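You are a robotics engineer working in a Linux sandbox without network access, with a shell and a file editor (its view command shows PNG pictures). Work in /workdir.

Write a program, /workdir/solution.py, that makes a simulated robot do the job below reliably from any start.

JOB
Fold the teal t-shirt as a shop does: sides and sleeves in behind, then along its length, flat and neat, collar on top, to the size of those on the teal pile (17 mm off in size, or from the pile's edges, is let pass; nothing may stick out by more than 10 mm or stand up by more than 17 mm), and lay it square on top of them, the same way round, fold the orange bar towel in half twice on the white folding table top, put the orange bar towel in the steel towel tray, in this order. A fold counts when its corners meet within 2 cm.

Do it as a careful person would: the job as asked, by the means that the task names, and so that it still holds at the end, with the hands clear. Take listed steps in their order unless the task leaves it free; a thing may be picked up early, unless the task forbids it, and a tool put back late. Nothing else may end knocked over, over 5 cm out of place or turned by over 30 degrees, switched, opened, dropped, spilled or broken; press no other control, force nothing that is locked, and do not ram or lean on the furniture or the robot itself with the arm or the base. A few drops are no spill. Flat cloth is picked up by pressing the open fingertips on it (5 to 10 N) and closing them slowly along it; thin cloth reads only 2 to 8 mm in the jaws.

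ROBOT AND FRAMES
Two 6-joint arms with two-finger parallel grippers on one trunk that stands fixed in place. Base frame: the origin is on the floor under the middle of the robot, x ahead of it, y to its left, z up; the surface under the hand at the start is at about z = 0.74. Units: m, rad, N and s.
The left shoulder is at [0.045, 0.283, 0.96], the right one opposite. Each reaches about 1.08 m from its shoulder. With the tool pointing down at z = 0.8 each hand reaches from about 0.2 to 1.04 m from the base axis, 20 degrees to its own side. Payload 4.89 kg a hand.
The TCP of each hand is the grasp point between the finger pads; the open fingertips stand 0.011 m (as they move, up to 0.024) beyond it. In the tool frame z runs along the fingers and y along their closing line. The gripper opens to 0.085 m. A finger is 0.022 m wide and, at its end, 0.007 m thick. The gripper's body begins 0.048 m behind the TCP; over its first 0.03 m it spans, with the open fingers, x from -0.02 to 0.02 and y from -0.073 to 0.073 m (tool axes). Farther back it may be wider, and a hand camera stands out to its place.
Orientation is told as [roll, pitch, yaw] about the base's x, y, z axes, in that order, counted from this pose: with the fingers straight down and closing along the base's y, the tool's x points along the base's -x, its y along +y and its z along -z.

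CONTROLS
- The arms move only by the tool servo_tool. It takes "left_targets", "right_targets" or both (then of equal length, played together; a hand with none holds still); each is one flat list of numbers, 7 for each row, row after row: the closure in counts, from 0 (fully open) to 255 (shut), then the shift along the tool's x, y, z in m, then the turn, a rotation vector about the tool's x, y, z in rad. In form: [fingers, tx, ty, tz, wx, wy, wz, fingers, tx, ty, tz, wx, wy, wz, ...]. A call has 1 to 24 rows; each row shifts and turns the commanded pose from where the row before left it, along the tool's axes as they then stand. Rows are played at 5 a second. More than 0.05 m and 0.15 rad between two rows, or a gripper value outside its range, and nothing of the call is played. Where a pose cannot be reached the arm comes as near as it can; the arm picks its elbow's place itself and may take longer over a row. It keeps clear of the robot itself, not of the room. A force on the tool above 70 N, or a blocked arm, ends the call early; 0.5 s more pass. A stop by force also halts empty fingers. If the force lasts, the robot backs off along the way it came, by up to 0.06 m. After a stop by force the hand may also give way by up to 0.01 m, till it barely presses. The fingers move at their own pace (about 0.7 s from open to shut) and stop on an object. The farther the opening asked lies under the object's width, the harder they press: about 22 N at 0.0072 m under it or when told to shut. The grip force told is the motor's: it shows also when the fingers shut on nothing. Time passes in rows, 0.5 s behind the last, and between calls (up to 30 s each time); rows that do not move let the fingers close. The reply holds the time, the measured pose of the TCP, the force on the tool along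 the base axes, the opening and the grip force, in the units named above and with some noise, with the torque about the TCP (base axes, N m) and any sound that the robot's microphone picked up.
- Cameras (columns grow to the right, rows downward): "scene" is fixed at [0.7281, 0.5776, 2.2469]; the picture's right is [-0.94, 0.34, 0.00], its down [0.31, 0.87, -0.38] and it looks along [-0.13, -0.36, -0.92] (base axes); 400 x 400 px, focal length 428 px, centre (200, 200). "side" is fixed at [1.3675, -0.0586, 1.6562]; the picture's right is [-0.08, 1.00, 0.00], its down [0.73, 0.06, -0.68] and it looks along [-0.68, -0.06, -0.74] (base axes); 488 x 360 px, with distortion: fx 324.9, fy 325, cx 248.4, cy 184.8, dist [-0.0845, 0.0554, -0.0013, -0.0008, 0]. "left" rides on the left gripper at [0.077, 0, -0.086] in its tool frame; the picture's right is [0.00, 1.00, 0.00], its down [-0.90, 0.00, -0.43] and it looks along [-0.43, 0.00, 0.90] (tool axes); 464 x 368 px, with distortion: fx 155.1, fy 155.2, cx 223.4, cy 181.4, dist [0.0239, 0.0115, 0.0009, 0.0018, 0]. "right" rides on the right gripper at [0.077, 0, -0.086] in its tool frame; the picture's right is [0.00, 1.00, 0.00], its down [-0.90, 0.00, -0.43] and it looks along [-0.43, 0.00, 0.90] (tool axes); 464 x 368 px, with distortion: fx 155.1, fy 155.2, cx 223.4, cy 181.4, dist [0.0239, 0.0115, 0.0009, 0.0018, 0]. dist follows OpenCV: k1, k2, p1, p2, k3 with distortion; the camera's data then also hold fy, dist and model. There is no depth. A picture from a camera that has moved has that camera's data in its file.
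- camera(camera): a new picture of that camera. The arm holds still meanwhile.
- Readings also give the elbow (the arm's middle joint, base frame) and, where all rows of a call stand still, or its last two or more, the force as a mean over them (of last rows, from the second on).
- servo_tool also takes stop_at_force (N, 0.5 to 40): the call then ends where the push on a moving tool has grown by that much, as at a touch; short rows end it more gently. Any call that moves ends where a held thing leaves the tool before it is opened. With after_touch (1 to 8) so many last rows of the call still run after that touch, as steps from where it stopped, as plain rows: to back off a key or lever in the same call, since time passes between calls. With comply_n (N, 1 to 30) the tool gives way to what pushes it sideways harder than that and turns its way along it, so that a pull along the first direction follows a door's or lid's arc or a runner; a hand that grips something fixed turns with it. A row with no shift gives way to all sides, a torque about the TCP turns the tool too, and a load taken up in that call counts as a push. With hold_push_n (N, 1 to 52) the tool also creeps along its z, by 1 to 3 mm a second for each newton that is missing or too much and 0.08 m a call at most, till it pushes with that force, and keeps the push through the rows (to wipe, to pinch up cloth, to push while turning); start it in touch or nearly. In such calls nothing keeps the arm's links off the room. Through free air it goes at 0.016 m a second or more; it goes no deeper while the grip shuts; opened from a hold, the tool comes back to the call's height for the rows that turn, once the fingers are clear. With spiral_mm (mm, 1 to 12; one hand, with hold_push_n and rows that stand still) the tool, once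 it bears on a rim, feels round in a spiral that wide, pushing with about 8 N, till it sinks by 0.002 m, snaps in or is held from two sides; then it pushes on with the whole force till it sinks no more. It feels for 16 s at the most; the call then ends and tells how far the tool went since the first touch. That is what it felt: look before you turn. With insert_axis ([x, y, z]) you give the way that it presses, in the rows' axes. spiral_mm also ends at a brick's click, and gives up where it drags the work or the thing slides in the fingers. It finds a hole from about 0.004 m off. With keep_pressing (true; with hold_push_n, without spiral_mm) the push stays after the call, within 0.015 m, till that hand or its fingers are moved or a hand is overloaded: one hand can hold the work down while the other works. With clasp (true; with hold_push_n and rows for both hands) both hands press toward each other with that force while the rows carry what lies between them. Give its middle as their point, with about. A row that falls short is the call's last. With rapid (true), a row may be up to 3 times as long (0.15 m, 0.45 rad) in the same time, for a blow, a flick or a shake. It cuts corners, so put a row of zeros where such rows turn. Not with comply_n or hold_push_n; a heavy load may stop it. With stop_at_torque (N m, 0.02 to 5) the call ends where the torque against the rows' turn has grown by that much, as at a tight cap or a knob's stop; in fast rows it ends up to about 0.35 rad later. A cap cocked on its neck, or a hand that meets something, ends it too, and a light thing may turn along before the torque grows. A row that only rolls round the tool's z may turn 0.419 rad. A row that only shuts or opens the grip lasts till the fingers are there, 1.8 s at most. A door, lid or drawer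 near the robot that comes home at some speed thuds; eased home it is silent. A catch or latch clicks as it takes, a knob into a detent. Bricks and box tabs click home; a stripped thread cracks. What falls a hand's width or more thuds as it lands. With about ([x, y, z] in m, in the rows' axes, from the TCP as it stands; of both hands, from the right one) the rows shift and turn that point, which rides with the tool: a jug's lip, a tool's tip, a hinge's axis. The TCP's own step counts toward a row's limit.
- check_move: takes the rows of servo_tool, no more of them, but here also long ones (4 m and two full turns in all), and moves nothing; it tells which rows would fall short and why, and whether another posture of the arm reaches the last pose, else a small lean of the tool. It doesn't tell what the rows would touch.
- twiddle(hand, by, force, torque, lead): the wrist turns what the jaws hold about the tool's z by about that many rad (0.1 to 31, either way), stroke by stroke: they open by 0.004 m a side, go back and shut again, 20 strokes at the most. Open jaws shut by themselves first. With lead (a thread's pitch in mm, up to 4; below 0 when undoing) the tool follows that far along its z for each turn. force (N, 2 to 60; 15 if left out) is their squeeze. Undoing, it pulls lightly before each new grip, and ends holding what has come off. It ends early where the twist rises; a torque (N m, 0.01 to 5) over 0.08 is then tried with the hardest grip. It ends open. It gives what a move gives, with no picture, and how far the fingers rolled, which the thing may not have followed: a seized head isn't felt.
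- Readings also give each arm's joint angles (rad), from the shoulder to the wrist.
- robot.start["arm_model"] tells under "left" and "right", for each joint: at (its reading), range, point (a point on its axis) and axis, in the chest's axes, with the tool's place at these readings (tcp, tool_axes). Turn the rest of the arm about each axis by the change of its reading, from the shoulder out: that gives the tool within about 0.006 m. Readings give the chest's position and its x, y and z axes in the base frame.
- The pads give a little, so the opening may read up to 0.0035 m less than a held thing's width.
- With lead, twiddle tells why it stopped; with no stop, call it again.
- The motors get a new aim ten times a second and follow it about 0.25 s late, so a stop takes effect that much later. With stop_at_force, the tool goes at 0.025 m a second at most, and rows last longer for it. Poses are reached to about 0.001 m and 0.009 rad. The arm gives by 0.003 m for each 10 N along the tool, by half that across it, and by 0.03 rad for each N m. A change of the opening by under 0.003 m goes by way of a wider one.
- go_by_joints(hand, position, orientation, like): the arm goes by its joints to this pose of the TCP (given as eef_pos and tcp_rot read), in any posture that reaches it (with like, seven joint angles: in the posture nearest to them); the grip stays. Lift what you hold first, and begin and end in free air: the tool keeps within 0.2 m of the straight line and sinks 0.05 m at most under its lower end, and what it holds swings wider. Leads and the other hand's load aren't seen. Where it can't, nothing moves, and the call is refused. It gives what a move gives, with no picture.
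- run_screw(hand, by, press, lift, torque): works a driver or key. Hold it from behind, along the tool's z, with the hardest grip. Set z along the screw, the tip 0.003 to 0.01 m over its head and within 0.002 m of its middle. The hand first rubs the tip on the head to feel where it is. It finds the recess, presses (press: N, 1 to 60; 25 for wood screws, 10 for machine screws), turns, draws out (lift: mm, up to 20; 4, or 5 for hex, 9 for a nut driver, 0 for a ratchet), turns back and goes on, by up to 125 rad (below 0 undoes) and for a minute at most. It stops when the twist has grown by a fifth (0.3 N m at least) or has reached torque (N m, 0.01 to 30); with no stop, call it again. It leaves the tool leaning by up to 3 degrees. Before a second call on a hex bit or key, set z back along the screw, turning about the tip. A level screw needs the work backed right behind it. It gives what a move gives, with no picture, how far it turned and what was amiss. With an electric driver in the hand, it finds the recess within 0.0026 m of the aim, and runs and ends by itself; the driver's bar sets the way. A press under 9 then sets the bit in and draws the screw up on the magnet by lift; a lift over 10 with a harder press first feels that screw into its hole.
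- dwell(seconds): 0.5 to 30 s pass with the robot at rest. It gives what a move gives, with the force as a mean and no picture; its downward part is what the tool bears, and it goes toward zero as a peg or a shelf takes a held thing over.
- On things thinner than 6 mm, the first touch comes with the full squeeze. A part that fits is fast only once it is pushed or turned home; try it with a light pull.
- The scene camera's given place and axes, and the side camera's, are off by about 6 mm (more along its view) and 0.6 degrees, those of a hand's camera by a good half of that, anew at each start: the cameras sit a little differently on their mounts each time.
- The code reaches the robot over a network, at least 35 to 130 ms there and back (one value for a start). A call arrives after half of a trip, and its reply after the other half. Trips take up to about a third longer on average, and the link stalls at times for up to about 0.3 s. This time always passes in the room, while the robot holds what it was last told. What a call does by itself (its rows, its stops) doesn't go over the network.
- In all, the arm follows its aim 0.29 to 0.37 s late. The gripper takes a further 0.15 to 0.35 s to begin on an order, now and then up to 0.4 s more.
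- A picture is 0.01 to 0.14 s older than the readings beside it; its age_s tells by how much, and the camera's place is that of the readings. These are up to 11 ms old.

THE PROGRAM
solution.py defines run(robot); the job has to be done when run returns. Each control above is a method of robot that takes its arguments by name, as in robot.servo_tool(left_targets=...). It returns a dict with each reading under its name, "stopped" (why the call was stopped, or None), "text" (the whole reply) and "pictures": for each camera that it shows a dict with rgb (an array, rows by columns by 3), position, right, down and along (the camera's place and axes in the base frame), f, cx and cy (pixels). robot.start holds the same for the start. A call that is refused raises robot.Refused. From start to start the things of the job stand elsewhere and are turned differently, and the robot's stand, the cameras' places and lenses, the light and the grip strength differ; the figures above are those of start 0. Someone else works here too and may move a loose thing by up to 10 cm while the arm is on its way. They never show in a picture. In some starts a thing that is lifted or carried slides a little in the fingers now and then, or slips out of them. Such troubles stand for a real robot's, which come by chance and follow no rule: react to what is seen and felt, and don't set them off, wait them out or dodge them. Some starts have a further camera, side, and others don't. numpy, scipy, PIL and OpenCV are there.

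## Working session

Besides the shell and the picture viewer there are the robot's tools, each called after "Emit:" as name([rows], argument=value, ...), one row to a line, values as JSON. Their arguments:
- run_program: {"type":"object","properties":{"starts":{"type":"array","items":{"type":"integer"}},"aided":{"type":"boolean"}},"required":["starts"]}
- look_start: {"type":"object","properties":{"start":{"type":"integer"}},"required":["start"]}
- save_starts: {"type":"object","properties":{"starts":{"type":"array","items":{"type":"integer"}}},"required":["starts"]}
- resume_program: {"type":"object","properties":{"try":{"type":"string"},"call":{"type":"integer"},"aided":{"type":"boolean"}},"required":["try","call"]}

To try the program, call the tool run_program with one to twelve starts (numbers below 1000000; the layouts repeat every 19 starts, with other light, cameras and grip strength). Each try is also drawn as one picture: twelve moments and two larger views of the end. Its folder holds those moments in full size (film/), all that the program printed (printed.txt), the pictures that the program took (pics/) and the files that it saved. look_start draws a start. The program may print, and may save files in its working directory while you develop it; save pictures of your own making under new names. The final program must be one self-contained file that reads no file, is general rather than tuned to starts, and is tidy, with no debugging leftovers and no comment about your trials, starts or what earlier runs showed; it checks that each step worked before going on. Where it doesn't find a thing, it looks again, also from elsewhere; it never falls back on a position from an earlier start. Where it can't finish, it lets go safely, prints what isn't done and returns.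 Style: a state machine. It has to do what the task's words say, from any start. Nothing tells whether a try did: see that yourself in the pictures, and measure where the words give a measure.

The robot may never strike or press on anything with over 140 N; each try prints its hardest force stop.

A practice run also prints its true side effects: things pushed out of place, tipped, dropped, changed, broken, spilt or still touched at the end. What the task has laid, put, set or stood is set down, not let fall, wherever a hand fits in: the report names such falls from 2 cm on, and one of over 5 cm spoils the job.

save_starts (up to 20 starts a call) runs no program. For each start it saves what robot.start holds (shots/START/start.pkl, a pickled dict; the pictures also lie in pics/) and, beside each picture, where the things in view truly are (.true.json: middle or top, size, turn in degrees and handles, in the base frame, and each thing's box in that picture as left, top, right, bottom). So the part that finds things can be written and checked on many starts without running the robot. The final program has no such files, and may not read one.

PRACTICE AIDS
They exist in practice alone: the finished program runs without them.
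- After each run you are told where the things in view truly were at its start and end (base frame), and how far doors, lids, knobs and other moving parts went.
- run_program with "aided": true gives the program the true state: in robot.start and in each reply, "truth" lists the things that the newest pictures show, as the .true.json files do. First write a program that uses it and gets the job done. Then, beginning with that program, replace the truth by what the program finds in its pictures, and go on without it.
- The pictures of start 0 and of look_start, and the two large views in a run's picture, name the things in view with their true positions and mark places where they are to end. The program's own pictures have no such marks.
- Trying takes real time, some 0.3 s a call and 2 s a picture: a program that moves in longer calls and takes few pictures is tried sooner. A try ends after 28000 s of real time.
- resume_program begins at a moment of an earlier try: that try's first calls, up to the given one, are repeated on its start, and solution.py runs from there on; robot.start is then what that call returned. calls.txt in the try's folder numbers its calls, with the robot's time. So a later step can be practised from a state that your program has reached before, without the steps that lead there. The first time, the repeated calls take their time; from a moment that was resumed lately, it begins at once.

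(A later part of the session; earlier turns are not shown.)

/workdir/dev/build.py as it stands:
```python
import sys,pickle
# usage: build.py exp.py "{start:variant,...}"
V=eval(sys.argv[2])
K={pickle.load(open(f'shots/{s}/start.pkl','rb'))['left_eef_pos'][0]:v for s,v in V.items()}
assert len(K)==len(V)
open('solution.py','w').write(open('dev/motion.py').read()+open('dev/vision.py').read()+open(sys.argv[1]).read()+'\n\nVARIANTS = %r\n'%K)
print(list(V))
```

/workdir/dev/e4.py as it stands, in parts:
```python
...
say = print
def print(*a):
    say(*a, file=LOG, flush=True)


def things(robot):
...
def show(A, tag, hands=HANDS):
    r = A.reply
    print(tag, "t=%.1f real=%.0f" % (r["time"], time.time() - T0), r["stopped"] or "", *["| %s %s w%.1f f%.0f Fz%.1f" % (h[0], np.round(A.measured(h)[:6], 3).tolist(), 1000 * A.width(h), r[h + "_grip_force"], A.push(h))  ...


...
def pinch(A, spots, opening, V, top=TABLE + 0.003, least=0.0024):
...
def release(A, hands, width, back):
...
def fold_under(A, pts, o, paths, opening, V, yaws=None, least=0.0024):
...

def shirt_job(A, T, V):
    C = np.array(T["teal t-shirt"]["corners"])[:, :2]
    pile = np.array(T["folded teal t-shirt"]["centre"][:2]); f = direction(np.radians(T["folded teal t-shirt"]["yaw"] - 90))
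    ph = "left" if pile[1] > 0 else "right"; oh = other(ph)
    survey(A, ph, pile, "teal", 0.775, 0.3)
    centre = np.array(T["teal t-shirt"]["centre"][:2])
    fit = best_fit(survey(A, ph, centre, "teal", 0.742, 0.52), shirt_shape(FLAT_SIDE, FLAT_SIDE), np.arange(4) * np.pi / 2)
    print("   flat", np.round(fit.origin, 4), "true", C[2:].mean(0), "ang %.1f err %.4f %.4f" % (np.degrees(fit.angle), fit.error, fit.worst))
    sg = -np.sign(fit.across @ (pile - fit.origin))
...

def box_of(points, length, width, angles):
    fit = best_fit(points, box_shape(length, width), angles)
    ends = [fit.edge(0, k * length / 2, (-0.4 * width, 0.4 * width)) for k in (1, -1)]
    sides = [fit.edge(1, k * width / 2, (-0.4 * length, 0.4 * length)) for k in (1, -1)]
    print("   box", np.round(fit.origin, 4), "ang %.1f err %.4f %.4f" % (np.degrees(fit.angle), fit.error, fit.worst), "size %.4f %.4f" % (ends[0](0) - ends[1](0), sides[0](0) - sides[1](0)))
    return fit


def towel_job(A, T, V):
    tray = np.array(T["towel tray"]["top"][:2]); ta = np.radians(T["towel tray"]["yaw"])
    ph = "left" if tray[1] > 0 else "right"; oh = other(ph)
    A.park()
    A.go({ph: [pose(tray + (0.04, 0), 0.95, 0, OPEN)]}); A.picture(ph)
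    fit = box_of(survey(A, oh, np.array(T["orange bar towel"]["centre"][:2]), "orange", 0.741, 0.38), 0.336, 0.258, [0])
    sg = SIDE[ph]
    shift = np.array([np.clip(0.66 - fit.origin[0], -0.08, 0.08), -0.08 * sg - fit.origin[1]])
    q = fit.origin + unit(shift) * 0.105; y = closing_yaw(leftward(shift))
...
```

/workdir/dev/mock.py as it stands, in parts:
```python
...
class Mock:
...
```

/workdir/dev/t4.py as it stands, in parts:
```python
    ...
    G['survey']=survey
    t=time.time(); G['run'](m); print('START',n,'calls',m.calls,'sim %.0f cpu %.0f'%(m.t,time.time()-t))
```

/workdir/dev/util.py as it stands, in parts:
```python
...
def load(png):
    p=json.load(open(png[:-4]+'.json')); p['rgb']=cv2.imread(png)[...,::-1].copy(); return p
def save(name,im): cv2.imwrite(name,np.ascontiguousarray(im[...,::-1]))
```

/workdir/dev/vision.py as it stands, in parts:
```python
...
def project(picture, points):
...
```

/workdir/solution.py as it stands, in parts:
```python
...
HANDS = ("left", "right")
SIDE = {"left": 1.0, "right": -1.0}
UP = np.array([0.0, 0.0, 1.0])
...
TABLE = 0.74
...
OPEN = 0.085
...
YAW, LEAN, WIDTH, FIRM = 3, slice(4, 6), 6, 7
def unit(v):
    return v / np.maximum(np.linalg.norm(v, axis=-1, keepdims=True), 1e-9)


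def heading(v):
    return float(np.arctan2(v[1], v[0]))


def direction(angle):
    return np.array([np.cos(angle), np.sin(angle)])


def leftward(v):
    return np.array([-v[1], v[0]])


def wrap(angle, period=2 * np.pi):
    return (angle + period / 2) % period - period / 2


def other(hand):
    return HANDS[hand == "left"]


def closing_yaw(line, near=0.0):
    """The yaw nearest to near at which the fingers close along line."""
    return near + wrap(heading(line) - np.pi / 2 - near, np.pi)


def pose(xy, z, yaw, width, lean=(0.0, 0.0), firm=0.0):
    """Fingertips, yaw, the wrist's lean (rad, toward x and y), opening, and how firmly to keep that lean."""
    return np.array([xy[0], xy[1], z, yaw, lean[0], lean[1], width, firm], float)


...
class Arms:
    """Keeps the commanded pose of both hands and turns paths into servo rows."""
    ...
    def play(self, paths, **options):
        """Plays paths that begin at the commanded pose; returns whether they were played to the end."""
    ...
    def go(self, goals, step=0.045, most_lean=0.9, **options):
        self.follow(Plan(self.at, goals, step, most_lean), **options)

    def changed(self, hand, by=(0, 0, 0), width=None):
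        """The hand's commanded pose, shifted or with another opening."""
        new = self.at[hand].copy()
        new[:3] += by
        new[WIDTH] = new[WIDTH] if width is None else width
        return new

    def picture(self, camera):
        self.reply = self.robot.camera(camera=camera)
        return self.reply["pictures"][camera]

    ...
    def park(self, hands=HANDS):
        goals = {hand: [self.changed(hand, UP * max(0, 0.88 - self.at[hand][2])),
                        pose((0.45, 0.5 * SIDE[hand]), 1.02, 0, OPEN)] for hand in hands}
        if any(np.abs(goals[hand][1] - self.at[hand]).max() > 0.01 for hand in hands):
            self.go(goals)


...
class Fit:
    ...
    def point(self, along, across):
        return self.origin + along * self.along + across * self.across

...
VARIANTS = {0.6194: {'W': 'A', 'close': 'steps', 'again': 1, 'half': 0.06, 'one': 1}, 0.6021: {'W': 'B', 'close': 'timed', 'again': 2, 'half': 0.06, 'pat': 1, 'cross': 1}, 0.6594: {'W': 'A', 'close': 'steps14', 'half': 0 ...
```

View /workdir/dev/o.png

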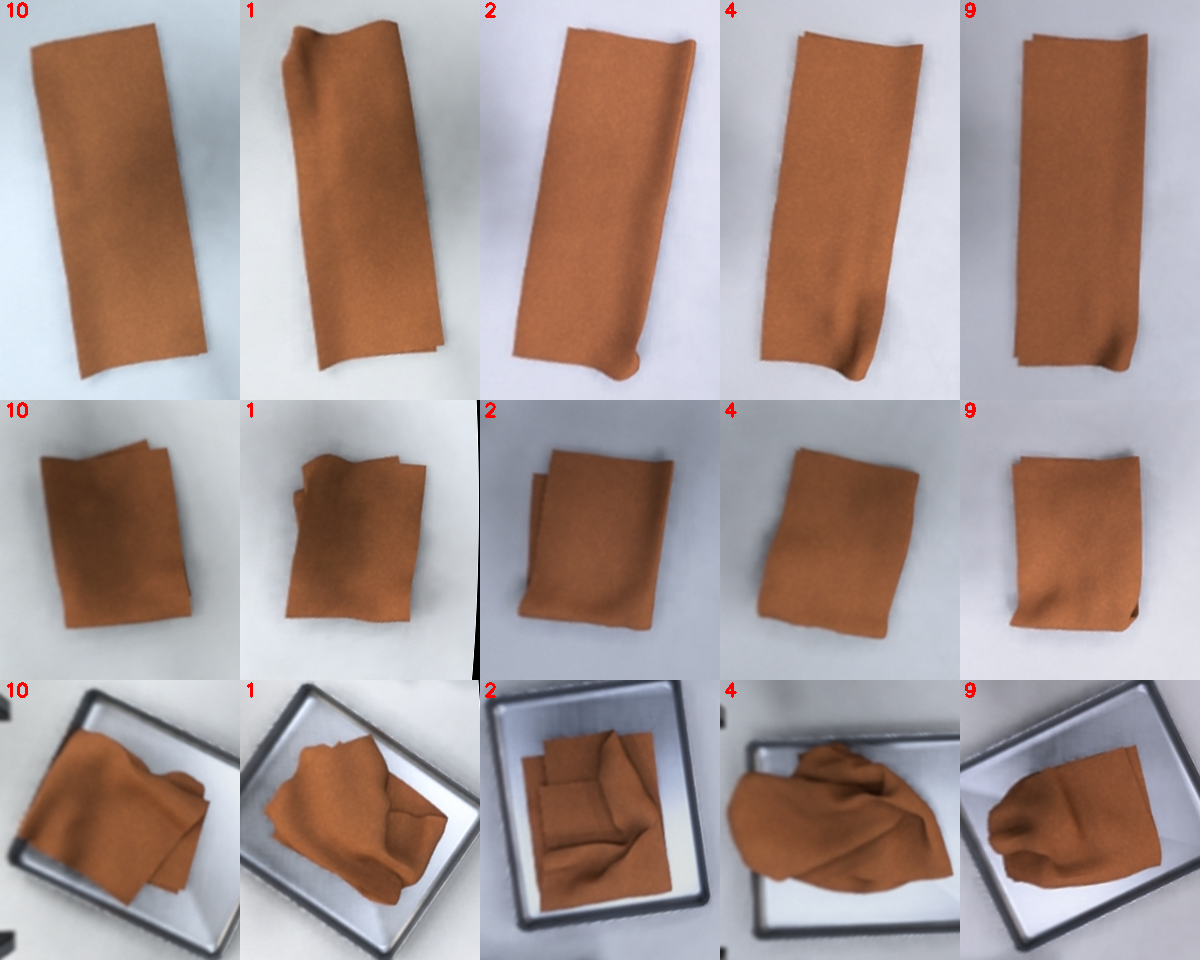

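View /workdir/start0/pics/000_side.png

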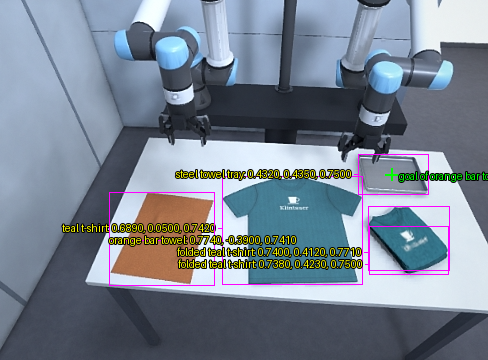

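```bash
cd /workdir && for s in 13 6 9 4 14 2 10 1 0 12 7; do echo "== $s $(head -1 runs/006_start$s/log.txt)"; awk '/^slid/{f=1} f' runs/006_start$s/log.txt | grep -E "^(pinch|again|TROUBLE|up)|TRUTH" | sed -E 's/\[[-0-9., ]+\] w/w/g; s/real=[0-9]+//' | cut -c1-200; done; grep -n "def dump" -A14 dev/e3.py
```

```text
== 13 {'W': 'B', 'close': 'timed', 'again': 2, 'half': 0.06, 'pat': 1, 'cross': 1}
   TRUTH [0.685, -0.088, 0.741] [[0.509, -0.203, 0.742], [0.842, -0.23, 0.741], [0.861, 0.027, 0.741], [0.527, 0.053, 0.742]] 0.745
pinch t=223.5   | l w2.2 f17 Fz6.8 | r w7.4 f3 Fz6.8
again t=225.5   | r w2.4 f18 Fz4.7
   TRUTH [0.689, -0.036, 0.743] [[0.523, 0.031, 0.756], [0.52, -0.095, 0.743], [0.859, -0.1, 0.742], [0.858, 0.023, 0.75]] 0.758
pinch t=267.4   | r w5.9 f17 Fz7.0 | l w7.2 f4 Fz5.6
again t=268.7   | l w6.7 f2 Fz2.0
   TRUTH [0.741, -0.041, 0.745] [[0.655, 0.025, 0.756], [0.659, -0.104, 0.746], [0.823, -0.102, 0.743], [0.821, 0.028, 0.756]] 0.764
pinch t=301.7   | l w3.7 f21 Fz7.1
pinch t=309.7   | l w7.3 f16 Fz7.3
up t=312.1   | l w4.9 f21 Fz0.4
   TRUTH [0.511, 0.556, 0.761] [[0.471, 0.631, 0.752], [0.453, 0.469, 0.745], [0.571, 0.489, 0.745], [0.558, 0.64, 0.753]] 0.798
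== 6 {'W': 'C', 'close': 'timed14', 'half': 0.06, 'op': 0.034, 'inset': 0.035, 'end3': 0.028}
   TRUTH [0.674, -0.088, 0.741] [[0.498, -0.204, 0.742], [0.831, -0.231, 0.741], [0.851, 0.026, 0.741], [0.516, 0.053, 0.742]] 0.745
pinch t=213.0   | l w2.1 f28 Fz6.0 | r w2.8 f5 Fz6.8
   TRUTH [0.678, -0.04, 0.743] [[0.507, -0.096, 0.743], [0.846, -0.109, 0.743], [0.845, 0.005, 0.741], [0.513, 0.028, 0.757]] 0.768
pinch t=252.1   | r w3.2 f28 Fz7.4 | l w7.1 f5 Fz6.8
   TRUTH [0.741, -0.037, 0.749] [[0.645, -0.092, 0.742], [0.812, -0.111, 0.753], [0.818, 0.015, 0.748], [0.655, 0.036, 0.75]] 0.777
pinch t=284.2   | l w3.7 f28 Fz7.4
pinch t=292.9   | l w4.1 f24 Fz6.0
up t=295.3   | l w4.1 f24 Fz-0.4
   TRUTH [0.423, 0.524, 0.752] [[0.347, 0.579, 0.745], [0.384, 0.436, 0.775], [0.488, 0.435, 0.745], [0.461, 0.626, 0.766]] 0.785
== 9 {'W': 'A', 'close': 'timed14', 'half': 0.055, 'push': 5, 'pat': 1, 'cross': 1, 'cop': 0.06}
   TRUTH [0.663, -0.089, 0.741] [[0.487, -0.204, 0.742], [0.82, -0.232, 0.741], [0.841, 0.025, 0.741], [0.507, 0.053, 0.742]] 0.745
pinch t=228.8   | l w1.9 f24 Fz4.4 | r w2.3 f23 Fz5.2
   TRUTH [0.67, -0.04, 0.742] [[0.496, -0.088, 0.741], [0.841, -0.103, 0.742], [0.834, 0.011, 0.753], [0.505, 0.029, 0.757]] 0.764
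pinch t=263.1   | r w8.0 f20 Fz5.9 | l w2.5 f23 Fz5.6
   TRUTH [0.728, -0.041, 0.748] [[0.641, 0.022, 0.752], [0.638, -0.099, 0.742], [0.809, -0.102, 0.746], [0.799, 0.02, 0.756]] 0.768
pinch t=294.3   | l w6.6 f10 Fz5.7
up t=296.7   | l w3.5 f24 Fz-0.1
   TRUTH [0.502, 0.515, 0.759] [[0.421, 0.582, 0.745], [0.477, 0.445, 0.745], [0.555, 0.454, 0.753], [0.544, 0.606, 0.745]] 0.798
== 4 {'W': 'B', 'close': 'fast', 'half': 0.06, 'push': 5, 'op3': 0.042, 'one': 1, 'cop': 0.06, 'inset': 0.035}
   TRUTH [0.656, -0.088, 0.741] [[0.471, -0.188, 0.742], [0.8, -0.244, 0.741], [0.843, 0.011, 0.741], [0.512, 0.067, 0.742]] 0.744
pinch t=191.2   | l w3.0 f3 Fz5.7 | r w3.3 f5 Fz5.0
   TRUTH [0.665, -0.039, 0.743] [[0.488, -0.072, 0.741], [0.828, -0.117, 0.742], [0.828, -0.009, 0.766], [0.509, 0.048, 0.754]] 0.778
pinch t=226.3   | l w2.8 f4 Fz4.8
   TRUTH [0.717, -0.037, 0.748] [[0.617, -0.08, 0.741], [0.788, -0.115, 0.748], [0.806, 0.008, 0.757], [0.646, 0.043, 0.747]] 0.771
pinch t=254.8   | l w12.2 f21 Fz6.8
up t=257.2   | l w12.2 f20 Fz0.4
   TRUTH [0.409, 0.55, 0.76] [[0.346, 0.566, 0.752], [0.38, 0.448, 0.76], [0.457, 0.46, 0.762], [0.467, 0.659, 0.75]] 0.804
== 14 {'W': 'C', 'close': 'fast', 'half': 0.055, 'one': 1, 'top': 0.06}
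   TRUTH [0.691, -0.088, 0.741] [[0.502, -0.179, 0.742], [0.829, -0.25, 0.741], [0.882, 0.003, 0.741], [0.554, 0.074, 0.742]] 0.746
pinch t=207.0   | l w3.1 f10 Fz6.5 | r w4.2 f7 Fz7.1
   TRUTH [0.7, -0.029, 0.743] [[0.528, -0.056, 0.741], [0.86, -0.122, 0.741], [0.873, 0.001, 0.741], [0.557, 0.071, 0.745]] 0.766
pinch t=242.9   | l w4.7 f4 Fz6.1
   TRUTH [0.761, -0.04, 0.748] [[0.679, -0.095, 0.741], [0.828, -0.123, 0.744], [0.844, 0.0, 0.761], [0.71, 0.039, 0.741]] 0.775
pinch t=270.4   | l w5.9 f24 Fz7.9
up t=272.8   | l w4.7 f24 Fz0.3
   TRUTH [0.545, 0.429, 0.751] [[0.476, 0.494, 0.745], [0.481, 0.352, 0.745], [0.63, 0.37, 0.746], [0.617, 0.492, 0.759]] 0.776
== 2 {'W': 'A', 'close': 'timed14', 'half': 0.055, 'push': 9, 'op3': 0.06, 'one': 1, 'tend': 0.04, 'end3': 0.042}
   TRUTH [0.7, -0.086, 0.741] [[0.512, -0.18, 0.742], [0.84, -0.246, 0.741], [0.889, 0.008, 0.741], [0.559, 0.073, 0.742]] 0.745
pinch t=221.6   | l w1.9 f41 Fz9.9 | r w2.4 f14 Fz9.3
   TRUTH [0.71, -0.031, 0.743] [[0.534, -0.069, 0.741], [0.868, -0.126, 0.741], [0.877, 0.002, 0.743], [0.556, 0.059, 0.741]] 0.767
pinch t=255.8   | l w4.0 f41 Fz8.9
   TRUTH [0.758, -0.043, 0.746] [[0.662, -0.092, 0.743], [0.833, -0.122, 0.752], [0.843, 0.01, 0.761], [0.678, 0.03, 0.761]] 0.767
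pinch t=289.3   | l w3.1 f18 Fz7.3
pinch t=301.3   | l w3.5 f15 Fz9.5
pinch t=309.7   | l w7.4 f36 Fz8.6
up t=312.0   | l w7.4 f35 Fz0.0
   TRUTH [0.564, 0.374, 0.751] [[0.475, 0.427, 0.757], [0.497, 0.292, 0.745], [0.655, 0.315, 0.752], [0.632, 0.448, 0.753]] 0.776
== 10 {'W': 'A', 'close': 'fast', 'half': 0.06, 'op': 0.034, 'one': 1, 'top': 0.04, 'pat': 1, 'inset': 0.015}
   TRUTH [0.66, 0.085, 0.741] [[0.844, -0.018, 0.742], [0.807, 0.237, 0.742], [0.477, 0.191, 0.741], [0.511, -0.065, 0.741]] 0.745
pinch t=213.1   | r w4.9 f3 Fz6.3 | l w4.5 f3 Fz5.9
   TRUTH [0.668, 0.036, 0.742] [[0.843, -0.001, 0.756], [0.824, 0.124, 0.743], [0.49, 0.07, 0.743], [0.516, -0.056, 0.742]] 0.756
pinch t=244.3   | r w1.9 f27 Fz6.9
pinch t=254.1   | r w3.6 f6 Fz8.3
   TRUTH [0.727, 0.042, 0.748] [[0.813, -0.008, 0.763], [0.811, 0.116, 0.742], [0.634, 0.092, 0.741], [0.652, -0.031, 0.757]] 0.778
pinch t=280.6   | r w3.3 f26 Fz6.9
pinch t=287.5   | r w3.3 f27 Fz6.6
pinch t=294.6   | r w10.3 f26 Fz7.8
up t=296.9   | r w8.0 f20 Fz-0.9
   TRUTH [0.895, -0.492, 0.753] [[0.978, -0.431, 0.746], [0.87, -0.403, 0.756], [0.806, -0.527, 0.748], [0.913, -0.582, 0.761]] 0.78
== 1 {'W': 'C', 'close': 'timed', 'again': 1, 'half': 0.05, 'push': 5, 'one': 1, 'cross': 1}
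   TRUTH [0.659, 0.086, 0.741] [[0.84, -0.022, 0.742], [0.81, 0.234, 0.742], [0.479, 0.197, 0.741], [0.506, -0.06, 0.741]] 0.745
pinch t=237.2   | r w4.8 f3 Fz5.5 | l w2.1 f33 Fz4.6
again t=247.9   | r w4.8 f4 Fz3.7
   TRUTH [0.666, 0.033, 0.744] [[0.838, -0.006, 0.756], [0.819, 0.118, 0.743], [0.487, 0.067, 0.741], [0.509, -0.027, 0.769]] 0.771
pinch t=280.9   | r w2.1 f33 Fz4.4
pinch t=293.6   | r w4.7 f6 Fz4.0
again t=304.4   | r w4.7 f6 Fz3.1
   TRUTH [0.736, 0.047, 0.748] [[0.82, 0.103, 0.741], [0.658, 0.122, 0.741], [0.664, -0.008, 0.754], [0.811, -0.02, 0.767]] 0.784
pinch t=332.9   | r w2.0 f33 Fz4.9
pinch t=347.8   | r w6.4 f7 Fz3.5
again t=358.5   | r w6.4 f8 Fz3.3
up t=360.9   | r w6.1 f6 Fz-0.1
   TRUTH [0.886, -0.481, 0.759] [[0.965, -0.441, 0.769], [0.874, -0.39, 0.748], [0.791, -0.466, 0.745], [0.901, -0.57, 0.745]] 0.795
== 0 {'W': 'A', 'close': 'steps', 'again': 1, 'half': 0.06, 'one': 1}
   TRUTH [0.69, -0.087, 0.741] [[0.51, -0.196, 0.742], [0.842, -0.235, 0.741], [0.871, 0.022, 0.741], [0.538, 0.06, 0.742]] 0.745
pinch t=213.5   | l w2.5 f22 Fz6.4 | r w2.4 f14 Fz5.9
   TRUTH [0.697, -0.04, 0.743] [[0.523, -0.088, 0.743], [0.86, -0.122, 0.742], [0.869, 0.004, 0.756], [0.535, 0.036, 0.757]] 0.757
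pinch t=250.5   | l w6.3 f3 Fz5.2
again t=261.1   | l w6.3 f3 Fz4.9
   TRUTH [0.725, -0.027, 0.751] [[0.657, -0.106, 0.742], [0.823, -0.113, 0.741], [0.82, -0.019, 0.767], [0.604, 0.036, 0.741]] 0.778
pinch t=291.1   | l w5.6 f3 Fz7.7
again t=301.7   | l w5.6 f3 Fz7.5
up t=303.9   | l w2.4 f22 Fz-0.8
   TRUTH [0.399, 0.429, 0.759] [[0.385, 0.52, 0.763], [0.375, 0.341, 0.777], [0.491, 0.38, 0.745], [0.468, 0.53, 0.759]] 0.793
== 12 {'W': 'A', 'close': 'steps14', 'half': 0.05, 'one': 1, 'cross': 1, 'inset': 0.015}
   TRUTH [0.657, -0.088, 0.741] [[0.484, -0.208, 0.742], [0.817, -0.228, 0.741], [0.833, 0.03, 0.741], [0.497, 0.049, 0.742]] 0.744
pinch t=209.8   | l w2.8 f7 Fz6.5 | r w4.8 f4 Fz6.5
   TRUTH [0.66, -0.035, 0.743] [[0.487, -0.085, 0.741], [0.831, -0.099, 0.741], [0.821, 0.004, 0.755], [0.497, 0.034, 0.756]] 0.767
pinch t=246.6   | l w4.8 f3 Fz7.0
   TRUTH [0.69, -0.029, 0.752] [[0.567, 0.008, 0.742], [0.646, -0.114, 0.741], [0.798, -0.099, 0.742], [0.768, 0.017, 0.745]] 0.782
pinch t=274.3   | l w3.4 f10 Fz7.1
pinch t=281.2   | l w12.1 f22 Fz7.6
up t=283.6   | l w11.6 f21 Fz-0.3
   TRUTH [0.401, 0.465, 0.755] [[0.261, 0.464, 0.761], [0.393, 0.363, 0.745], [0.524, 0.455, 0.756], [0.466, 0.518, 0.745]] 0.791
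== 7 {'W': 'B', 'close': 'timed14', 'half': 0.05, 'top': 0.04, 'pat': 1}
   TRUTH [0.66, 0.086, 0.741] [[0.838, -0.027, 0.742], [0.815, 0.23, 0.742], [0.483, 0.202, 0.741], [0.503, -0.055, 0.741]] 0.744
pinch t=220.5   | r w2.4 f22 Fz5.3 | l w2.6 f23 Fz7.0
   TRUTH [0.665, 0.04, 0.743] [[0.836, -0.009, 0.741], [0.827, 0.12, 0.741], [0.49, 0.089, 0.742], [0.51, -0.033, 0.744]] 0.766
pinch t=259.9   | r w2.9 f20 Fz7.0 | l w6.7 f3 Fz6.9
   TRUTH [0.71, 0.013, 0.752] [[0.8, -0.01, 0.768], [0.791, 0.114, 0.742], [0.616, 0.093, 0.741], [0.618, -0.072, 0.744]] 0.785
pinch t=296.1   | r w6.4 f4 Fz7.7
up t=298.5   | r w2.0 f22 Fz-0.5
   TRUTH [0.825, -0.498, 0.757] [[0.934, -0.556, 0.755], [0.808, -0.38, 0.753], [0.708, -0.469, 0.769], [0.821, -0.586, 0.755]] 0.782
```

```bash
cd /workdir && ls runs/006_start6 runs/006_start6/pics runs/006_start6/film; sed -n 1,400p runs/006_start6/calls.txt | tail -60 | cut -c1-200
```

```text
runs/006_start6:
calls.txt
film
film.png
log.txt
pics
printed.txt
solution.py

runs/006_start6/film:
00_0s.png
01_17s.png
02_42s.png
03_63s.png
04_88s.png
05_115s.png
06_136s.png
07_162s.png
08_199s.png
09_241s.png
10_286s.png
11_319s.png

runs/006_start6/pics:
000_left.json
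000_left.png
000_right.json
000_right.png
000_scene.json
000_scene.png
000_side.json
000_side.png
004_left.json
004_left.png
007_left.json
007_left.png
010_left.json
010_left.png
013_left.json
013_left.png
027_left.json
027_left.png
030_left.json
030_left.png
044_left.json
044_left.png
047_left.json
047_left.png
056_side.json
056_side.png
068_left.json
068_left.png
071_left.json
071_left.png
072_side.json
072_side.png
076_left.json
076_left.png
079_right.json
079_right.png
082_right.json
082_right.png
090_right.json
090_right.png
092_right.json
092_right.png
105_right.json
105_right.png
107_right.json
107_right.png
119_left.json
119_left.png
122_left.json
122_left.png
132_side.json
132_side.png
139_left.json
139_left.png
141_left.json
141_left.png
53 158.1 s camera
54 161.5 s servo_tool
55 162.6 s servo_tool
56 162.7 s camera
57 164.1 s servo_tool
58 167.4 s servo_tool
59 167.5 s camera
60 173.3 s servo_tool
61 173.4 s camera
62 179.1 s servo_tool
63 180.3 s servo_tool
64 182.0 s servo_tool
65 185.3 s servo_tool
66 186.7 s servo_tool
67 188.9 s servo_tool
68 189.1 s camera
69 194.8 s servo_tool
70 194.9 s camera
71 198.5 s servo_tool
72 202.9 s servo_tool
73 204.0 s servo_tool
74 213.0 s servo_tool
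75 216.1 s servo_tool
76 217.8 s servo_tool
77 219.6 s servo_tool
78 222.9 s servo_tool
79 226.0 s servo_tool
80 226.2 s camera
81 231.9 s servo_tool
82 232.0 s camera
83 235.8 s servo_tool
84 241.0 s servo_tool
85 242.2 s servo_tool
86 252.1 s servo_tool
87 256.0 s servo_tool
88 257.7 s servo_tool
89 259.5 s servo_tool
90 263.0 s servo_tool
91 265.1 s servo_tool
92 265.2 s camera
93 271.2 s servo_tool
94 271.3 s camera
95 277.0 s servo_tool
96 278.3 s servo_tool
97 279.4 s servo_tool
98 284.2 s servo_tool
99 286.3 s servo_tool
100 287.6 s servo_tool
101 292.9 s servo_tool
102 295.3 s servo_tool
103 295.4 s camera
104 299.4 s servo_tool
105 302.3 s servo_tool
106 303.6 s servo_tool
107 305.3 s servo_tool
108 309.1 s servo_tool
109 309.2 s camera
110 315.1 s servo_tool
111 315.2 s camera
112 318.8 s servo_tool
```

```bash
cd /workdir && cat > dev/v5.py <<'E'
import sys,glob; sys.path.insert(0,'dev')
from tmpl import *
ims=[]
for s in [13,6,9,4,14,2,10,1,0,12,7]:
    fs=sorted(glob.glob(f'runs/006_start{s}/pics/*_side.png'))
    if not fs: continue
    p=load(fs[-1]); u,v=project(p,np.array([0.68,-0.04*(1 if s not in (1,7,10) else -1),0.87]))
    im=p['rgb'][int(v)-50:int(v)+50,int(u)-50:int(u)+50]; im=cv2.resize(im,(300,300),interpolation=cv2.INTER_CUBIC); cv2.putText(im,str(s),(4,16),0,0.6,(255,0,0),2); ims.append(im)
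while len(ims)%4: ims.append(ims[0]*0)
save('dev/o.png',np.vstack([np.hstack(ims[i:i+4]) for i in range(0,len(ims),4)]))
E
python3 dev/v5.py; grep -n -i "dump" -B2 -A12 dev/e3.py | head -60
```

```text
163-    A.go({ph: [survey_tray]}); A.picture(ph)
164-    pinch(A, {ph: (centre, 0)}, 0.04, dict(timed=1, rows=5))
165:    dump = np.array([0.8 if tray[0] < 0.7 else 0.5, 0.45 * SIDE[ph]])
166:    A.go({ph: [pose(centre, 1.08, 0, 0), pose(dump, 1.08, 0, 0), pose(dump, 0.86, 0, 0)]})
167-    release(A, [ph], 0.04, np.zeros(2))
168-    fit = box_of(survey(A, oh, np.array(T["orange bar towel"]["centre"][:2]), "orange", 0.741, 0.38), 0.336, 0.258, [0])
169-    A.park()
170-    sg = SIDE[ph]
171-    o = sg * fit.across
172-    shift = np.array([np.clip(0.66 - fit.origin[0], -0.08, 0.08), -0.03 * sg - fit.origin[1]])
173-    pts = [fit.point(k * 0.135, sg * 0.1) for k in (-1, 1)]
174-    yaws = {h: closing_yaw(fit.along, -SIDE[h] * np.pi / 2) if V.get("dragyaw") else closing_yaw(o) for h in HANDS}
175-    spots = assign(A, pts, yaws, [(shift, TABLE)])
176-    A.go({h: [pose(q, 0.87, yaws[h], 0.0), pose(q, TABLE + 0.02, yaws[h], 0.0)] for h, q in spots.items()})
177-    A.go({h: [A.changed(h, -0.017 * UP)] for h in spots}, step=0.011)
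178-    A.play({h: [A.at[h]] * 5 for h in spots}, hold_push_n=V.get("push", 4)); show(A, "pressed")
```

View /workdir/dev/o.png

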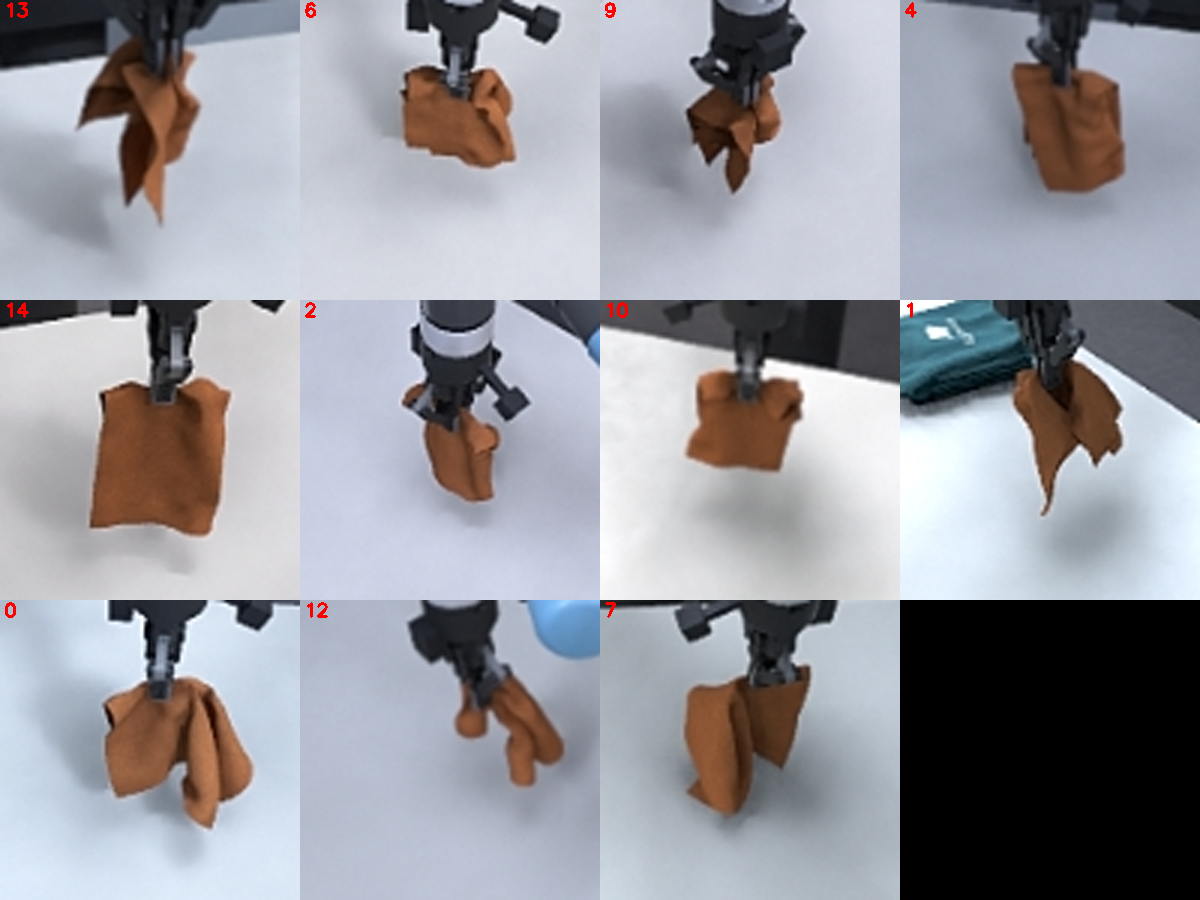

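```bash
cd /workdir && for s in 13 6 9 4 14 2 10 1 0 12 7; do echo "== $s"; awk '/^pressed/{f=1} f' runs/006_start$s/log.txt | grep -E "^(pinch|pressed|slid)" | sed -E 's/real=[0-9]+//; s/t=[0-9.]+//' | cut -c1-200; done | head -70; sed -n 1,60p runs/006_start6/printed.txt
```

```text
== 13
pressed    | r [0.739, -0.27, 0.728, -1.299, -0.001, -0.002] w85.6 f0 Fz5.3
slid    | r [0.659, 0.023, 0.728, -1.299, -0.002, -0.001] w84.9 f0 Fz3.0
pinch    | l [0.558, -0.079, 0.741, -0.067, -0.0, -0.003] w2.2 f17 Fz6.8 | r [0.811, -0.096, 0.742, -0.075, -0.005, -0.004] w7.4 f3 Fz6.8
pinch    | r [0.685, -0.079, 0.746, 1.55, -0.006, -0.14] w5.9 f17 Fz7.0 | l [0.692, 0.011, 0.743, -1.588, 0.002, 0.136] w7.2 f4 Fz5.6
pinch    | l [0.803, -0.033, 0.745, 0.026, -0.005, -0.002] w3.7 f21 Fz7.1
pinch    | l [0.803, -0.034, 0.746, 0.028, -0.002, -0.004] w7.3 f16 Fz7.3
== 6
pressed    | r [0.733, -0.273, 0.728, -1.302, -0.002, -0.001] w85.6 f1 Fz5.0
slid    | r [0.65, 0.023, 0.728, -1.302, -0.002, 0.0] w85.2 f0 Fz3.5
pinch    | l [0.547, -0.082, 0.742, -0.065, 0.002, -0.002] w2.1 f28 Fz6.0 | r [0.803, -0.093, 0.742, -0.07, -0.002, -0.002] w2.8 f5 Fz6.8
pinch    | r [0.676, -0.081, 0.743, 1.538, -0.009, -0.136] w3.2 f28 Fz7.4 | l [0.681, 0.003, 0.744, -1.607, 0.005, 0.143] w7.1 f5 Fz6.8
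pinch    | l [0.787, -0.041, 0.744, -1.663, -0.004, 0.007] w3.7 f28 Fz7.4
pinch    | l [0.786, -0.041, 0.743, -1.656, 0.0, 0.004] w4.1 f24 Fz6.0
== 9
pressed    | r [0.712, -0.227, 0.728, -1.257, -0.004, -0.001] w85.5 f0 Fz4.7
slid    | r [0.633, 0.019, 0.728, -1.255, -0.004, 0.001] w85.3 f0 Fz5.1
pinch    | l [0.541, -0.083, 0.741, -0.068, -0.0, -0.002] w1.9 f24 Fz4.4 | r [0.792, -0.1, 0.742, -0.08, -0.004, 0.004] w2.3 f23 Fz5.2
pinch    | r [0.667, -0.083, 0.744, 1.536, -0.007, -0.14] w8.0 f20 Fz5.9 | l [0.677, 0.004, 0.743, -1.599, 0.004, 0.135] w2.5 f23 Fz5.6
pinch    | l [0.792, -0.041, 0.744, 0.01, -0.005, -0.002] w6.6 f10 Fz5.7
== 4
pressed    | r [0.678, -0.254, 0.728, -1.468, -0.0, 0.001] w85.5 f1 Fz5.1
slid    | r [0.65, 0.022, 0.728, -1.468, -0.002, 0.003] w85.1 f1 Fz4.8
pinch    | l [0.529, -0.068, 0.741, -0.164, -0.006, -0.003] w3.0 f3 Fz5.7 | r [0.784, -0.111, 0.741, -0.164, -0.006, -0.006] w3.3 f5 Fz5.0
pinch    | l [0.667, -0.038, 0.742, -1.707, -0.007, 0.003] w2.8 f4 Fz4.8
pinch    | l [0.765, -0.05, 0.743, -1.789, -0.001, 0.004] w12.2 f21 Fz6.8
== 14
pressed    | r [0.752, -0.334, 0.728, -1.349, -0.002, -0.003] w85.7 f0 Fz5.2
slid    | r [0.672, 0.022, 0.728, -1.349, -0.003, -0.001] w85.2 f0 Fz5.2
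pinch    | l [0.565, -0.064, 0.742, -0.208, -0.002, 0.0] w3.1 f10 Fz6.5 | r [0.819, -0.115, 0.742, -0.213, -0.003, -0.004] w4.2 f7 Fz7.1
pinch    | l [0.702, -0.032, 0.742, -1.773, -0.002, 0.004] w4.7 f4 Fz6.1
pinch    | l [0.822, -0.059, 0.743, -1.796, -0.006, 0.006] w5.9 f24 Fz7.9
== 2
pressed    | r [0.769, -0.412, 0.728, -1.387, -0.003, -0.001] w85.4 f0 Fz3.9
slid    | r [0.689, 0.023, 0.728, -1.389, -0.001, 0.002] w85.4 f0 Fz4.3
pinch    | l [0.57, -0.065, 0.741, -0.187, -0.005, 0.001] w1.9 f41 Fz9.9 | r [0.832, -0.11, 0.741, -0.196, -0.003, -0.005] w2.4 f14 Fz9.3
pinch    | l [0.709, -0.036, 0.742, -1.742, -0.006, 0.004] w4.0 f41 Fz8.9
pinch    | l [0.813, -0.054, 0.744, -1.693, -0.009, 0.001] w3.1 f18 Fz7.3
pinch    | l [0.813, -0.055, 0.743, -1.693, -0.008, 0.005] w3.5 f15 Fz9.5
pinch    | l [0.813, -0.054, 0.743, -1.695, -0.005, 0.003] w7.4 f36 Fz8.6
== 10
pressed    | l [0.646, 0.305, 0.728, -1.498, -0.002, 0.004] w85.3 f1 Fz4.8
slid    | l [0.669, -0.026, 0.728, -1.499, -0.002, -0.0] w85.3 f1 Fz5.1
pinch    | r [0.53, 0.064, 0.742, 0.142, -0.005, -0.001] w4.9 f3 Fz6.3 | l [0.791, 0.102, 0.742, 0.14, -0.002, -0.0] w4.5 f3 Fz5.9
pinch    | r [0.668, 0.031, 0.742, 1.74, -0.003, -0.006] w1.9 f27 Fz6.9
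pinch    | r [0.669, 0.031, 0.742, 1.74, -0.003, -0.001] w3.6 f6 Fz8.3
pinch    | r [0.796, 0.049, 0.743, 1.726, -0.004, -0.004] w3.3 f26 Fz6.9
pinch    | r [0.796, 0.048, 0.743, 1.726, 0.001, -0.004] w3.3 f27 Fz6.6
pinch    | r [0.796, 0.049, 0.744, 1.73, -0.001, -0.005] w10.3 f26 Fz7.8
== 1
pressed    | l [0.633, 0.309, 0.728, -1.451, 0.002, 0.0] w85.6 f1 Fz7.2
slid    | l [0.672, -0.025, 0.729, -1.449, 0.001, -0.003] w85.0 f0 Fz3.9
pinch    | r [0.53, 0.072, 0.742, 0.111, -0.003, -0.002] w4.8 f3 Fz5.5 | l [0.79, 0.1, 0.742, 0.112, 0.002, 0.002] w2.1 f33 Fz4.6
pinch    | r [0.664, 0.031, 0.742, 1.705, -0.002, -0.0] w2.1 f33 Fz4.4
pinch    | r [0.664, 0.031, 0.742, 1.705, -0.002, -0.004] w4.7 f6 Fz4.0
pinch    | r [0.794, 0.042, 0.744, -0.065, -0.003, 0.0] w2.0 f33 Fz4.9
pinch    | r [0.795, 0.042, 0.744, -0.066, -0.005, 0.004] w6.4 f7 Fz3.5
== 0
pressed    | r [0.746, -0.289, 0.728, -1.321, -0.0, -0.0] w85.7 f0 Fz5.1
slid    | r [0.667, 0.022, 0.728, -1.323, -0.001, 0.002] w85.5 f0 Fz5.2
pinch    | l [0.561, -0.075, 0.741, -0.115, -0.003, 0.004] w2.5 f22 Fz6.4 | r [0.818, -0.102, 0.741, -0.124, -0.003, -0.004] w2.4 f14 Fz5.9
pinch    | l [0.698, -0.044, 0.742, -1.672, -0.004, 0.003] w6.3 f3 Fz5.2
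pinch    | l [0.804, -0.051, 0.742, -1.633, 0.004, 0.005] w5.6 f3 Fz7.7
== 12
pressed    | r [0.677, -0.324, 0.728, -1.499, -0.0, 0.004] w85.6 f1 Fz6.7
slid    | r [0.653, 0.024, 0.729, -1.503, -0.002, -0.0] w85.1 f1 Fz3.1
pinch    | l [0.53, -0.077, 0.741, -0.051, 0.001, 0.004] w2.8 f7 Fz6.5 | r [0.788, -0.096, 0.741, -0.059, -0.007, -0.006] w4.8 f4 Fz6.5
pinch    | l [0.663, -0.029, 0.742, -1.606, -0.003, 0.0] w4.8 f3 Fz7.0
pinch    | l [0.775, -0.027, 0.743, 0.082, -0.004, 0.002] w3.4 f10 Fz7.1
pinch    | l [0.776, -0.028, 0.742, 0.082, -0.004, 0.003] w12.1 f22 Fz7.6
```

```bash
cd /workdir && python3 - <<'E'
src=open('dev/e4.py').read()
head=src[:src.index('def shirt_job')]
box=src[src.index('def box_of'):src.index('def towel_job')]
new='''
def gather(A, h, q, yaw, opening, push=7, slow=True, out=None, rise=0.0, tilt=0.0, anchor=0.0, top=TABLE + 0.003):
    """out: unit vector toward the outer finger; rise: how much lower it is kept; anchor: 1 keeps the inner finger still, -1 the outer"""
    out = np.zeros(2) if out is None else out
    lean = lambda w: out * (tilt + min(rise / max(w, 0.001), 0.14))
    A.go({h: [pose(q, max(min(A.at[h][2], 0.87), top + 0.04), yaw, opening, lean(opening)), pose(q, top + 0.02, yaw, opening, lean(opening), firm=1)]})
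    A.go({h: [A.changed(h, (top - 0.001 + tilt * opening / 2 - A.at[h][2]) * UP)]}, step=0.011)
    ws = [opening] * 2 + (list(np.arange(opening, 0.0095, -0.0034 if opening < 0.06 else -0.0042)) if slow else [opening]) + [0] * 4
    rows = [A.at[h]]
    for i, w in enumerate(ws):
        r = A.changed(h, np.append(-anchor * out * (opening - max(w, 0.01)) / 2 + (0.0004 * (i % 2), 0), 0), w)
        r[LEAN] += lean(max(w, 0.01)) - lean(opening)
        rows.append(r)
    A.play({h: rows}, hold_push_n=push)
    show(A, "pinch", [h])


def trial(A, h, tag, q, yaw, opening, **kw):
    print("TRIAL", tag, opening, {k: v for k, v in kw.items() if k != "out"})
    gather(A, h, q, yaw, opening, **kw)
    down = A.at[h].copy()
    A.go({h: [A.changed(h, 0.04 * UP)]}, step=0.014); show(A, "up", [h])
    A.picture(h)
    down[2] += 0.0015
    back = down.copy(); back[WIDTH] = opening; back[:2] = q; back[2] -= 0.002
    A.go({h: [down, down]}, step=0.02)
    A.play({h: list(np.linspace(down, back, 5)) + [back]})
    A.go({h: [A.changed(h, 0.04 * UP)]})


MID = [dict(opening=0.05, push=7, slow=False), dict(opening=0.05, push=7), dict(opening=0.05, push=14), dict(opening=0.05, push=3),
       dict(opening=0.08, push=7), dict(opening=0.05, push=22)]
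EDGE = [dict(), dict(rise=0.002), dict(rise=0.002, anchor=1), dict(tilt=0.09, anchor=1, push=12)]


def edge_spot(edge, out, a, b):
    return edge + out * (b - a) / 2, a + b


def towel_job(A, T, V):
    tray = np.array(T["towel tray"]["top"][:2]); ta = np.radians(T["towel tray"]["yaw"])
    ph = "left" if tray[1] > 0 else "right"; oh = other(ph); sg = SIDE[ph]
    centre = np.array(T["teal t-shirt"]["centre"][:2])
    A.park([oh])
    pinch(A, {ph: (centre, 0)}, 0.045, dict(close="fast"))
    dump = np.array([0.85 if tray[0] < 0.7 else 0.48, 0.42 * sg])
    A.go({ph: [pose(centre, 1.08, 0, 0), pose(dump, 1.08, 0, 0), pose(dump, 0.86, 0, 0)]})
    release(A, [ph], 0.04, np.zeros(2))
    A.park([ph])
    C = np.array(T["orange bar towel"]["corners"])[:, :2]; origin = C.mean(0)
    shift = np.array([np.clip(V.get("x", 0.63) - origin[0], -0.15, 0.15), -0.08 * sg - origin[1]])
    q = origin + unit(shift) * 0.105; y = closing_yaw(leftward(shift))
    A.go({oh: [pose(q, 0.87, y, OPEN), pose(q, TABLE + 0.01, y, OPEN)]})
    A.go({oh: [A.changed(oh, -0.017 * UP)]}, step=0.011)
    A.play({oh: [A.at[oh]] * 6}, hold_push_n=4)
    A.go({oh: [A.changed(oh, np.append(shift, 0))]}, step=0.025, hold_push_n=4); show(A, "slid", [oh])
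    A.go({oh: [A.changed(oh, 0.1 * UP)]})
    fit = box_of(survey(A, oh, origin + shift, "orange", 0.741, 0.38), 0.336, 0.258, [0])
    o = sg * fit.across
    pts = [fit.point(k * V.get("span", 0.13), 0) for k in (-1, 1)]
    path = [(0, 0.08), (-0.06, 0.145), (0.06, 0.04), (0.09, 0.03)]
    fold_under(A, pts, o, [path, path], V.get("top", 0.045), dict(close="timed14"), least=0.0012)
    fit = box_of(survey(A, ph, fit.origin + 0.035 * o, "orange", 0.744, 0.28), 0.336, 0.129, [fit.angle])
    o = sg * fit.across
    k = V["k"]
    if V.get("lab", 1):
        for i in range(4):
            e = fit.along * (1 if i % 2 else -1)
            q, w = edge_spot(fit.origin + e * 0.168 + o * (0.01 if i < 2 else -0.03), e, 0.035, 0.008)
            trial(A, ph, "edge%d" % ((i + k) % 4), q, closing_yaw(e, heading(o)), w, out=e, **EDGE[(i + k) % 4])
        for i in range(6):
            q = fit.point([-0.08, 0, 0.08][i % 3], -sg * (0.04 if i < 3 else 0.025))
            trial(A, ph, "mid%d" % ((i + k) % 6), q, closing_yaw(fit.along, heading(o)), **MID[(i + k) % 6])
        fit = box_of(survey(A, ph, fit.origin, "orange", 0.744, 0.28), 0.336, 0.129, [fit.angle])
    e = fit.along; a = V.get("a", 0.03); end = V.get("endlean", 0.5)
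    y = closing_yaw(e, heading(o))
    q, w = edge_spot(fit.origin + e * 0.168, e, a, 0.008)
    gather(A, ph, q, y, w, out=e, **EDGE[V["e"]])
    R = 0.168 - a
    goals = [pose(fit.origin + e * R * np.cos(t) * 0.97, TABLE + 0.85 * R * np.sin(t), y, 0, -e * end * t / np.pi) for t in np.radians([25, 55, 90, 120, 145])]
    goals.append(pose(fit.origin - e * (R - 0.005), TABLE + 0.02, y, 0, -e * end))
    A.go({ph: goals[:3]}, step=0.03); show(A, "half", [ph]); A.picture(ph)
    A.go({ph: goals[3:]}, step=0.03); show(A, "laid", [ph]); A.picture(ph)
    release(A, [ph], 0.04, np.zeros(2))
    fit = box_of(survey(A, ph, fit.origin - 0.084 * e, "orange", 0.747, 0.25), 0.168, 0.129, [fit.angle])
    e = fit.along
    y = closing_yaw(e, heading(o))
    q, w = edge_spot(fit.origin + e * 0.084, e, V.get("ca", 0.035), 0.01)
    kw = dict(EDGE[V["c"]]); kw["rise"] = 2 * kw.get("rise", 0)
    gather(A, ph, q, y, w, out=e, top=TABLE + 0.005, **kw)
    q = A.at[ph][:2]
    A.go({ph: [pose(q - 0.02 * e, TABLE + 0.08, y, 0), pose(q - 0.06 * e, TABLE + 0.19, y, 0)]}, step=0.03); show(A, "up", [ph])
    A.picture(ph); A.picture("side")
    turn = wrap(ta - fit.angle, np.pi)
    if abs(y + turn) > 2.3: turn -= np.pi * np.sign(turn)
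    d = direction(fit.angle + turn); y += turn
    A.go({ph: [pose(tray - 0.14 * d, TABLE + 0.19, y, 0)]}, step=0.033)
    lean = d * V.get("traylean", 0)
    A.go({ph: [pose(tray - 0.14 * d, TABLE + 0.145, y, 0), pose(tray - 0.08 * d, TABLE + 0.135, y, 0), pose(tray + 0.03 * d, TABLE + 0.04, y, 0, lean), pose(tray + 0.055 * d, TABLE + 0.025, y, 0, lean)]}, step=0.025); show(A, "laid", [ph])
    A.picture(ph)
    release(A, [ph], 0.035, 0.0 * d)
    survey(A, ph, tray, "orange", 0.75, 0.25)
    A.park()


def run(robot):
    A = Arms(robot)
    T = things(robot)
    V = VARIANTS[robot.start["left_eef_pos"][0]]
    print(V)
    try:
        towel_job(A, T, V)
    except Trouble as e:
        show(A, "TROUBLE %s" % e)
        say("TROUBLE", e)
        A.go({h: [A.changed(h, width=0.03), A.changed(h, 0.05 * UP, 0.03)] for h in HANDS})
        A.park()
'''
open('dev/e5.py','w').write(head+box+new)
E
cat > dev/t6.py <<'E'
import sys; sys.path.insert(0,'dev')
from mock import *
G=runpy.run_path('solution.py'); G=G['run'].__globals__
def dense(shape,org,ang):
    pts=np.vstack([np.linspace(a,b,max(2,int(np.linalg.norm(b-a)/0.003))) for a,b in zip(shape,np.roll(shape,-1,0))])
    return org+pts@G['turning'](ang).T
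for n in eval(sys.argv[1]):
    m=Mock(n); bs=G['box_shape']
    def survey(A,hand,centre,colour,z,height,yaws=(-np.pi/2,np.pi/2)):
        A.park([M.other(hand)])
        for yaw in yaws:
            xy=centre+M.direction(yaw)*(0.077-0.13*height)
            A.go({hand:[A.changed(hand,M.UP*max(0,0.88-A.at[hand][2])),M.pose(xy,z+height-0.11,yaw,M.OPEN)]})
        return dense(bs(*{0.38:(0.336,0.258),0.28:(0.336,0.129),0.25:(0.168,0.129)}[height]),centre,0.1)
    G['survey']=survey
    t=time.time(); G['run'](m); print('START',n,'calls',m.calls,'sim %.0f cpu %.0f'%(m.t,time.time()-t))
E
python3 dev/build.py dev/e5.py "{s:dict(k=i,e=[1,2,3][i%3],c=[2,1,0,3][i%4],endlean=[0.5,0.0,0.8,0.5][i%4],a=[0.03,0.025][i//6],span=[0.13,0.115,0.145][i//4],traylean=[0,0.4][i%2],lab=int(i<9)) for i,s in enumerate([0,1,2,4,6,7,8,9,10,12,13,14])}" && python3 dev/t6.py "[0,1,2,4,6,7,8,9,10,12,13,14]"
```

```text
[0, 1, 2, 4, 6, 7, 8, 9, 10, 12, 13, 14]
START 0 calls 119 sim 233 cpu 2
START 1 calls 120 sim 234 cpu 2
START 2 calls 120 sim 236 cpu 2
START 4 calls 119 sim 234 cpu 2
START 6 calls 119 sim 233 cpu 2
MOCK tight 0.03989450224214073 [array([0.16322106]), array([0.23008788])]
MOCK tight 0.0380049596726034 [array([0.1676284]), array([0.21088991])]
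MOCK tight 0.036193055274272086 [array([0.17078395]), array([0.19093858])]
MOCK tight 0.03837714768722301 [array([0.16555945]), array([0.21340279])]
START 7 calls 121 sim 241 cpu 2
START 8 calls 120 sim 236 cpu 2
START 9 calls 119 sim 233 cpu 2
START 10 calls 121 sim 239 cpu 3
START 12 calls 47 sim 118 cpu 1
START 13 calls 46 sim 114 cpu 1
START 14 calls 46 sim 116 cpu 1
```

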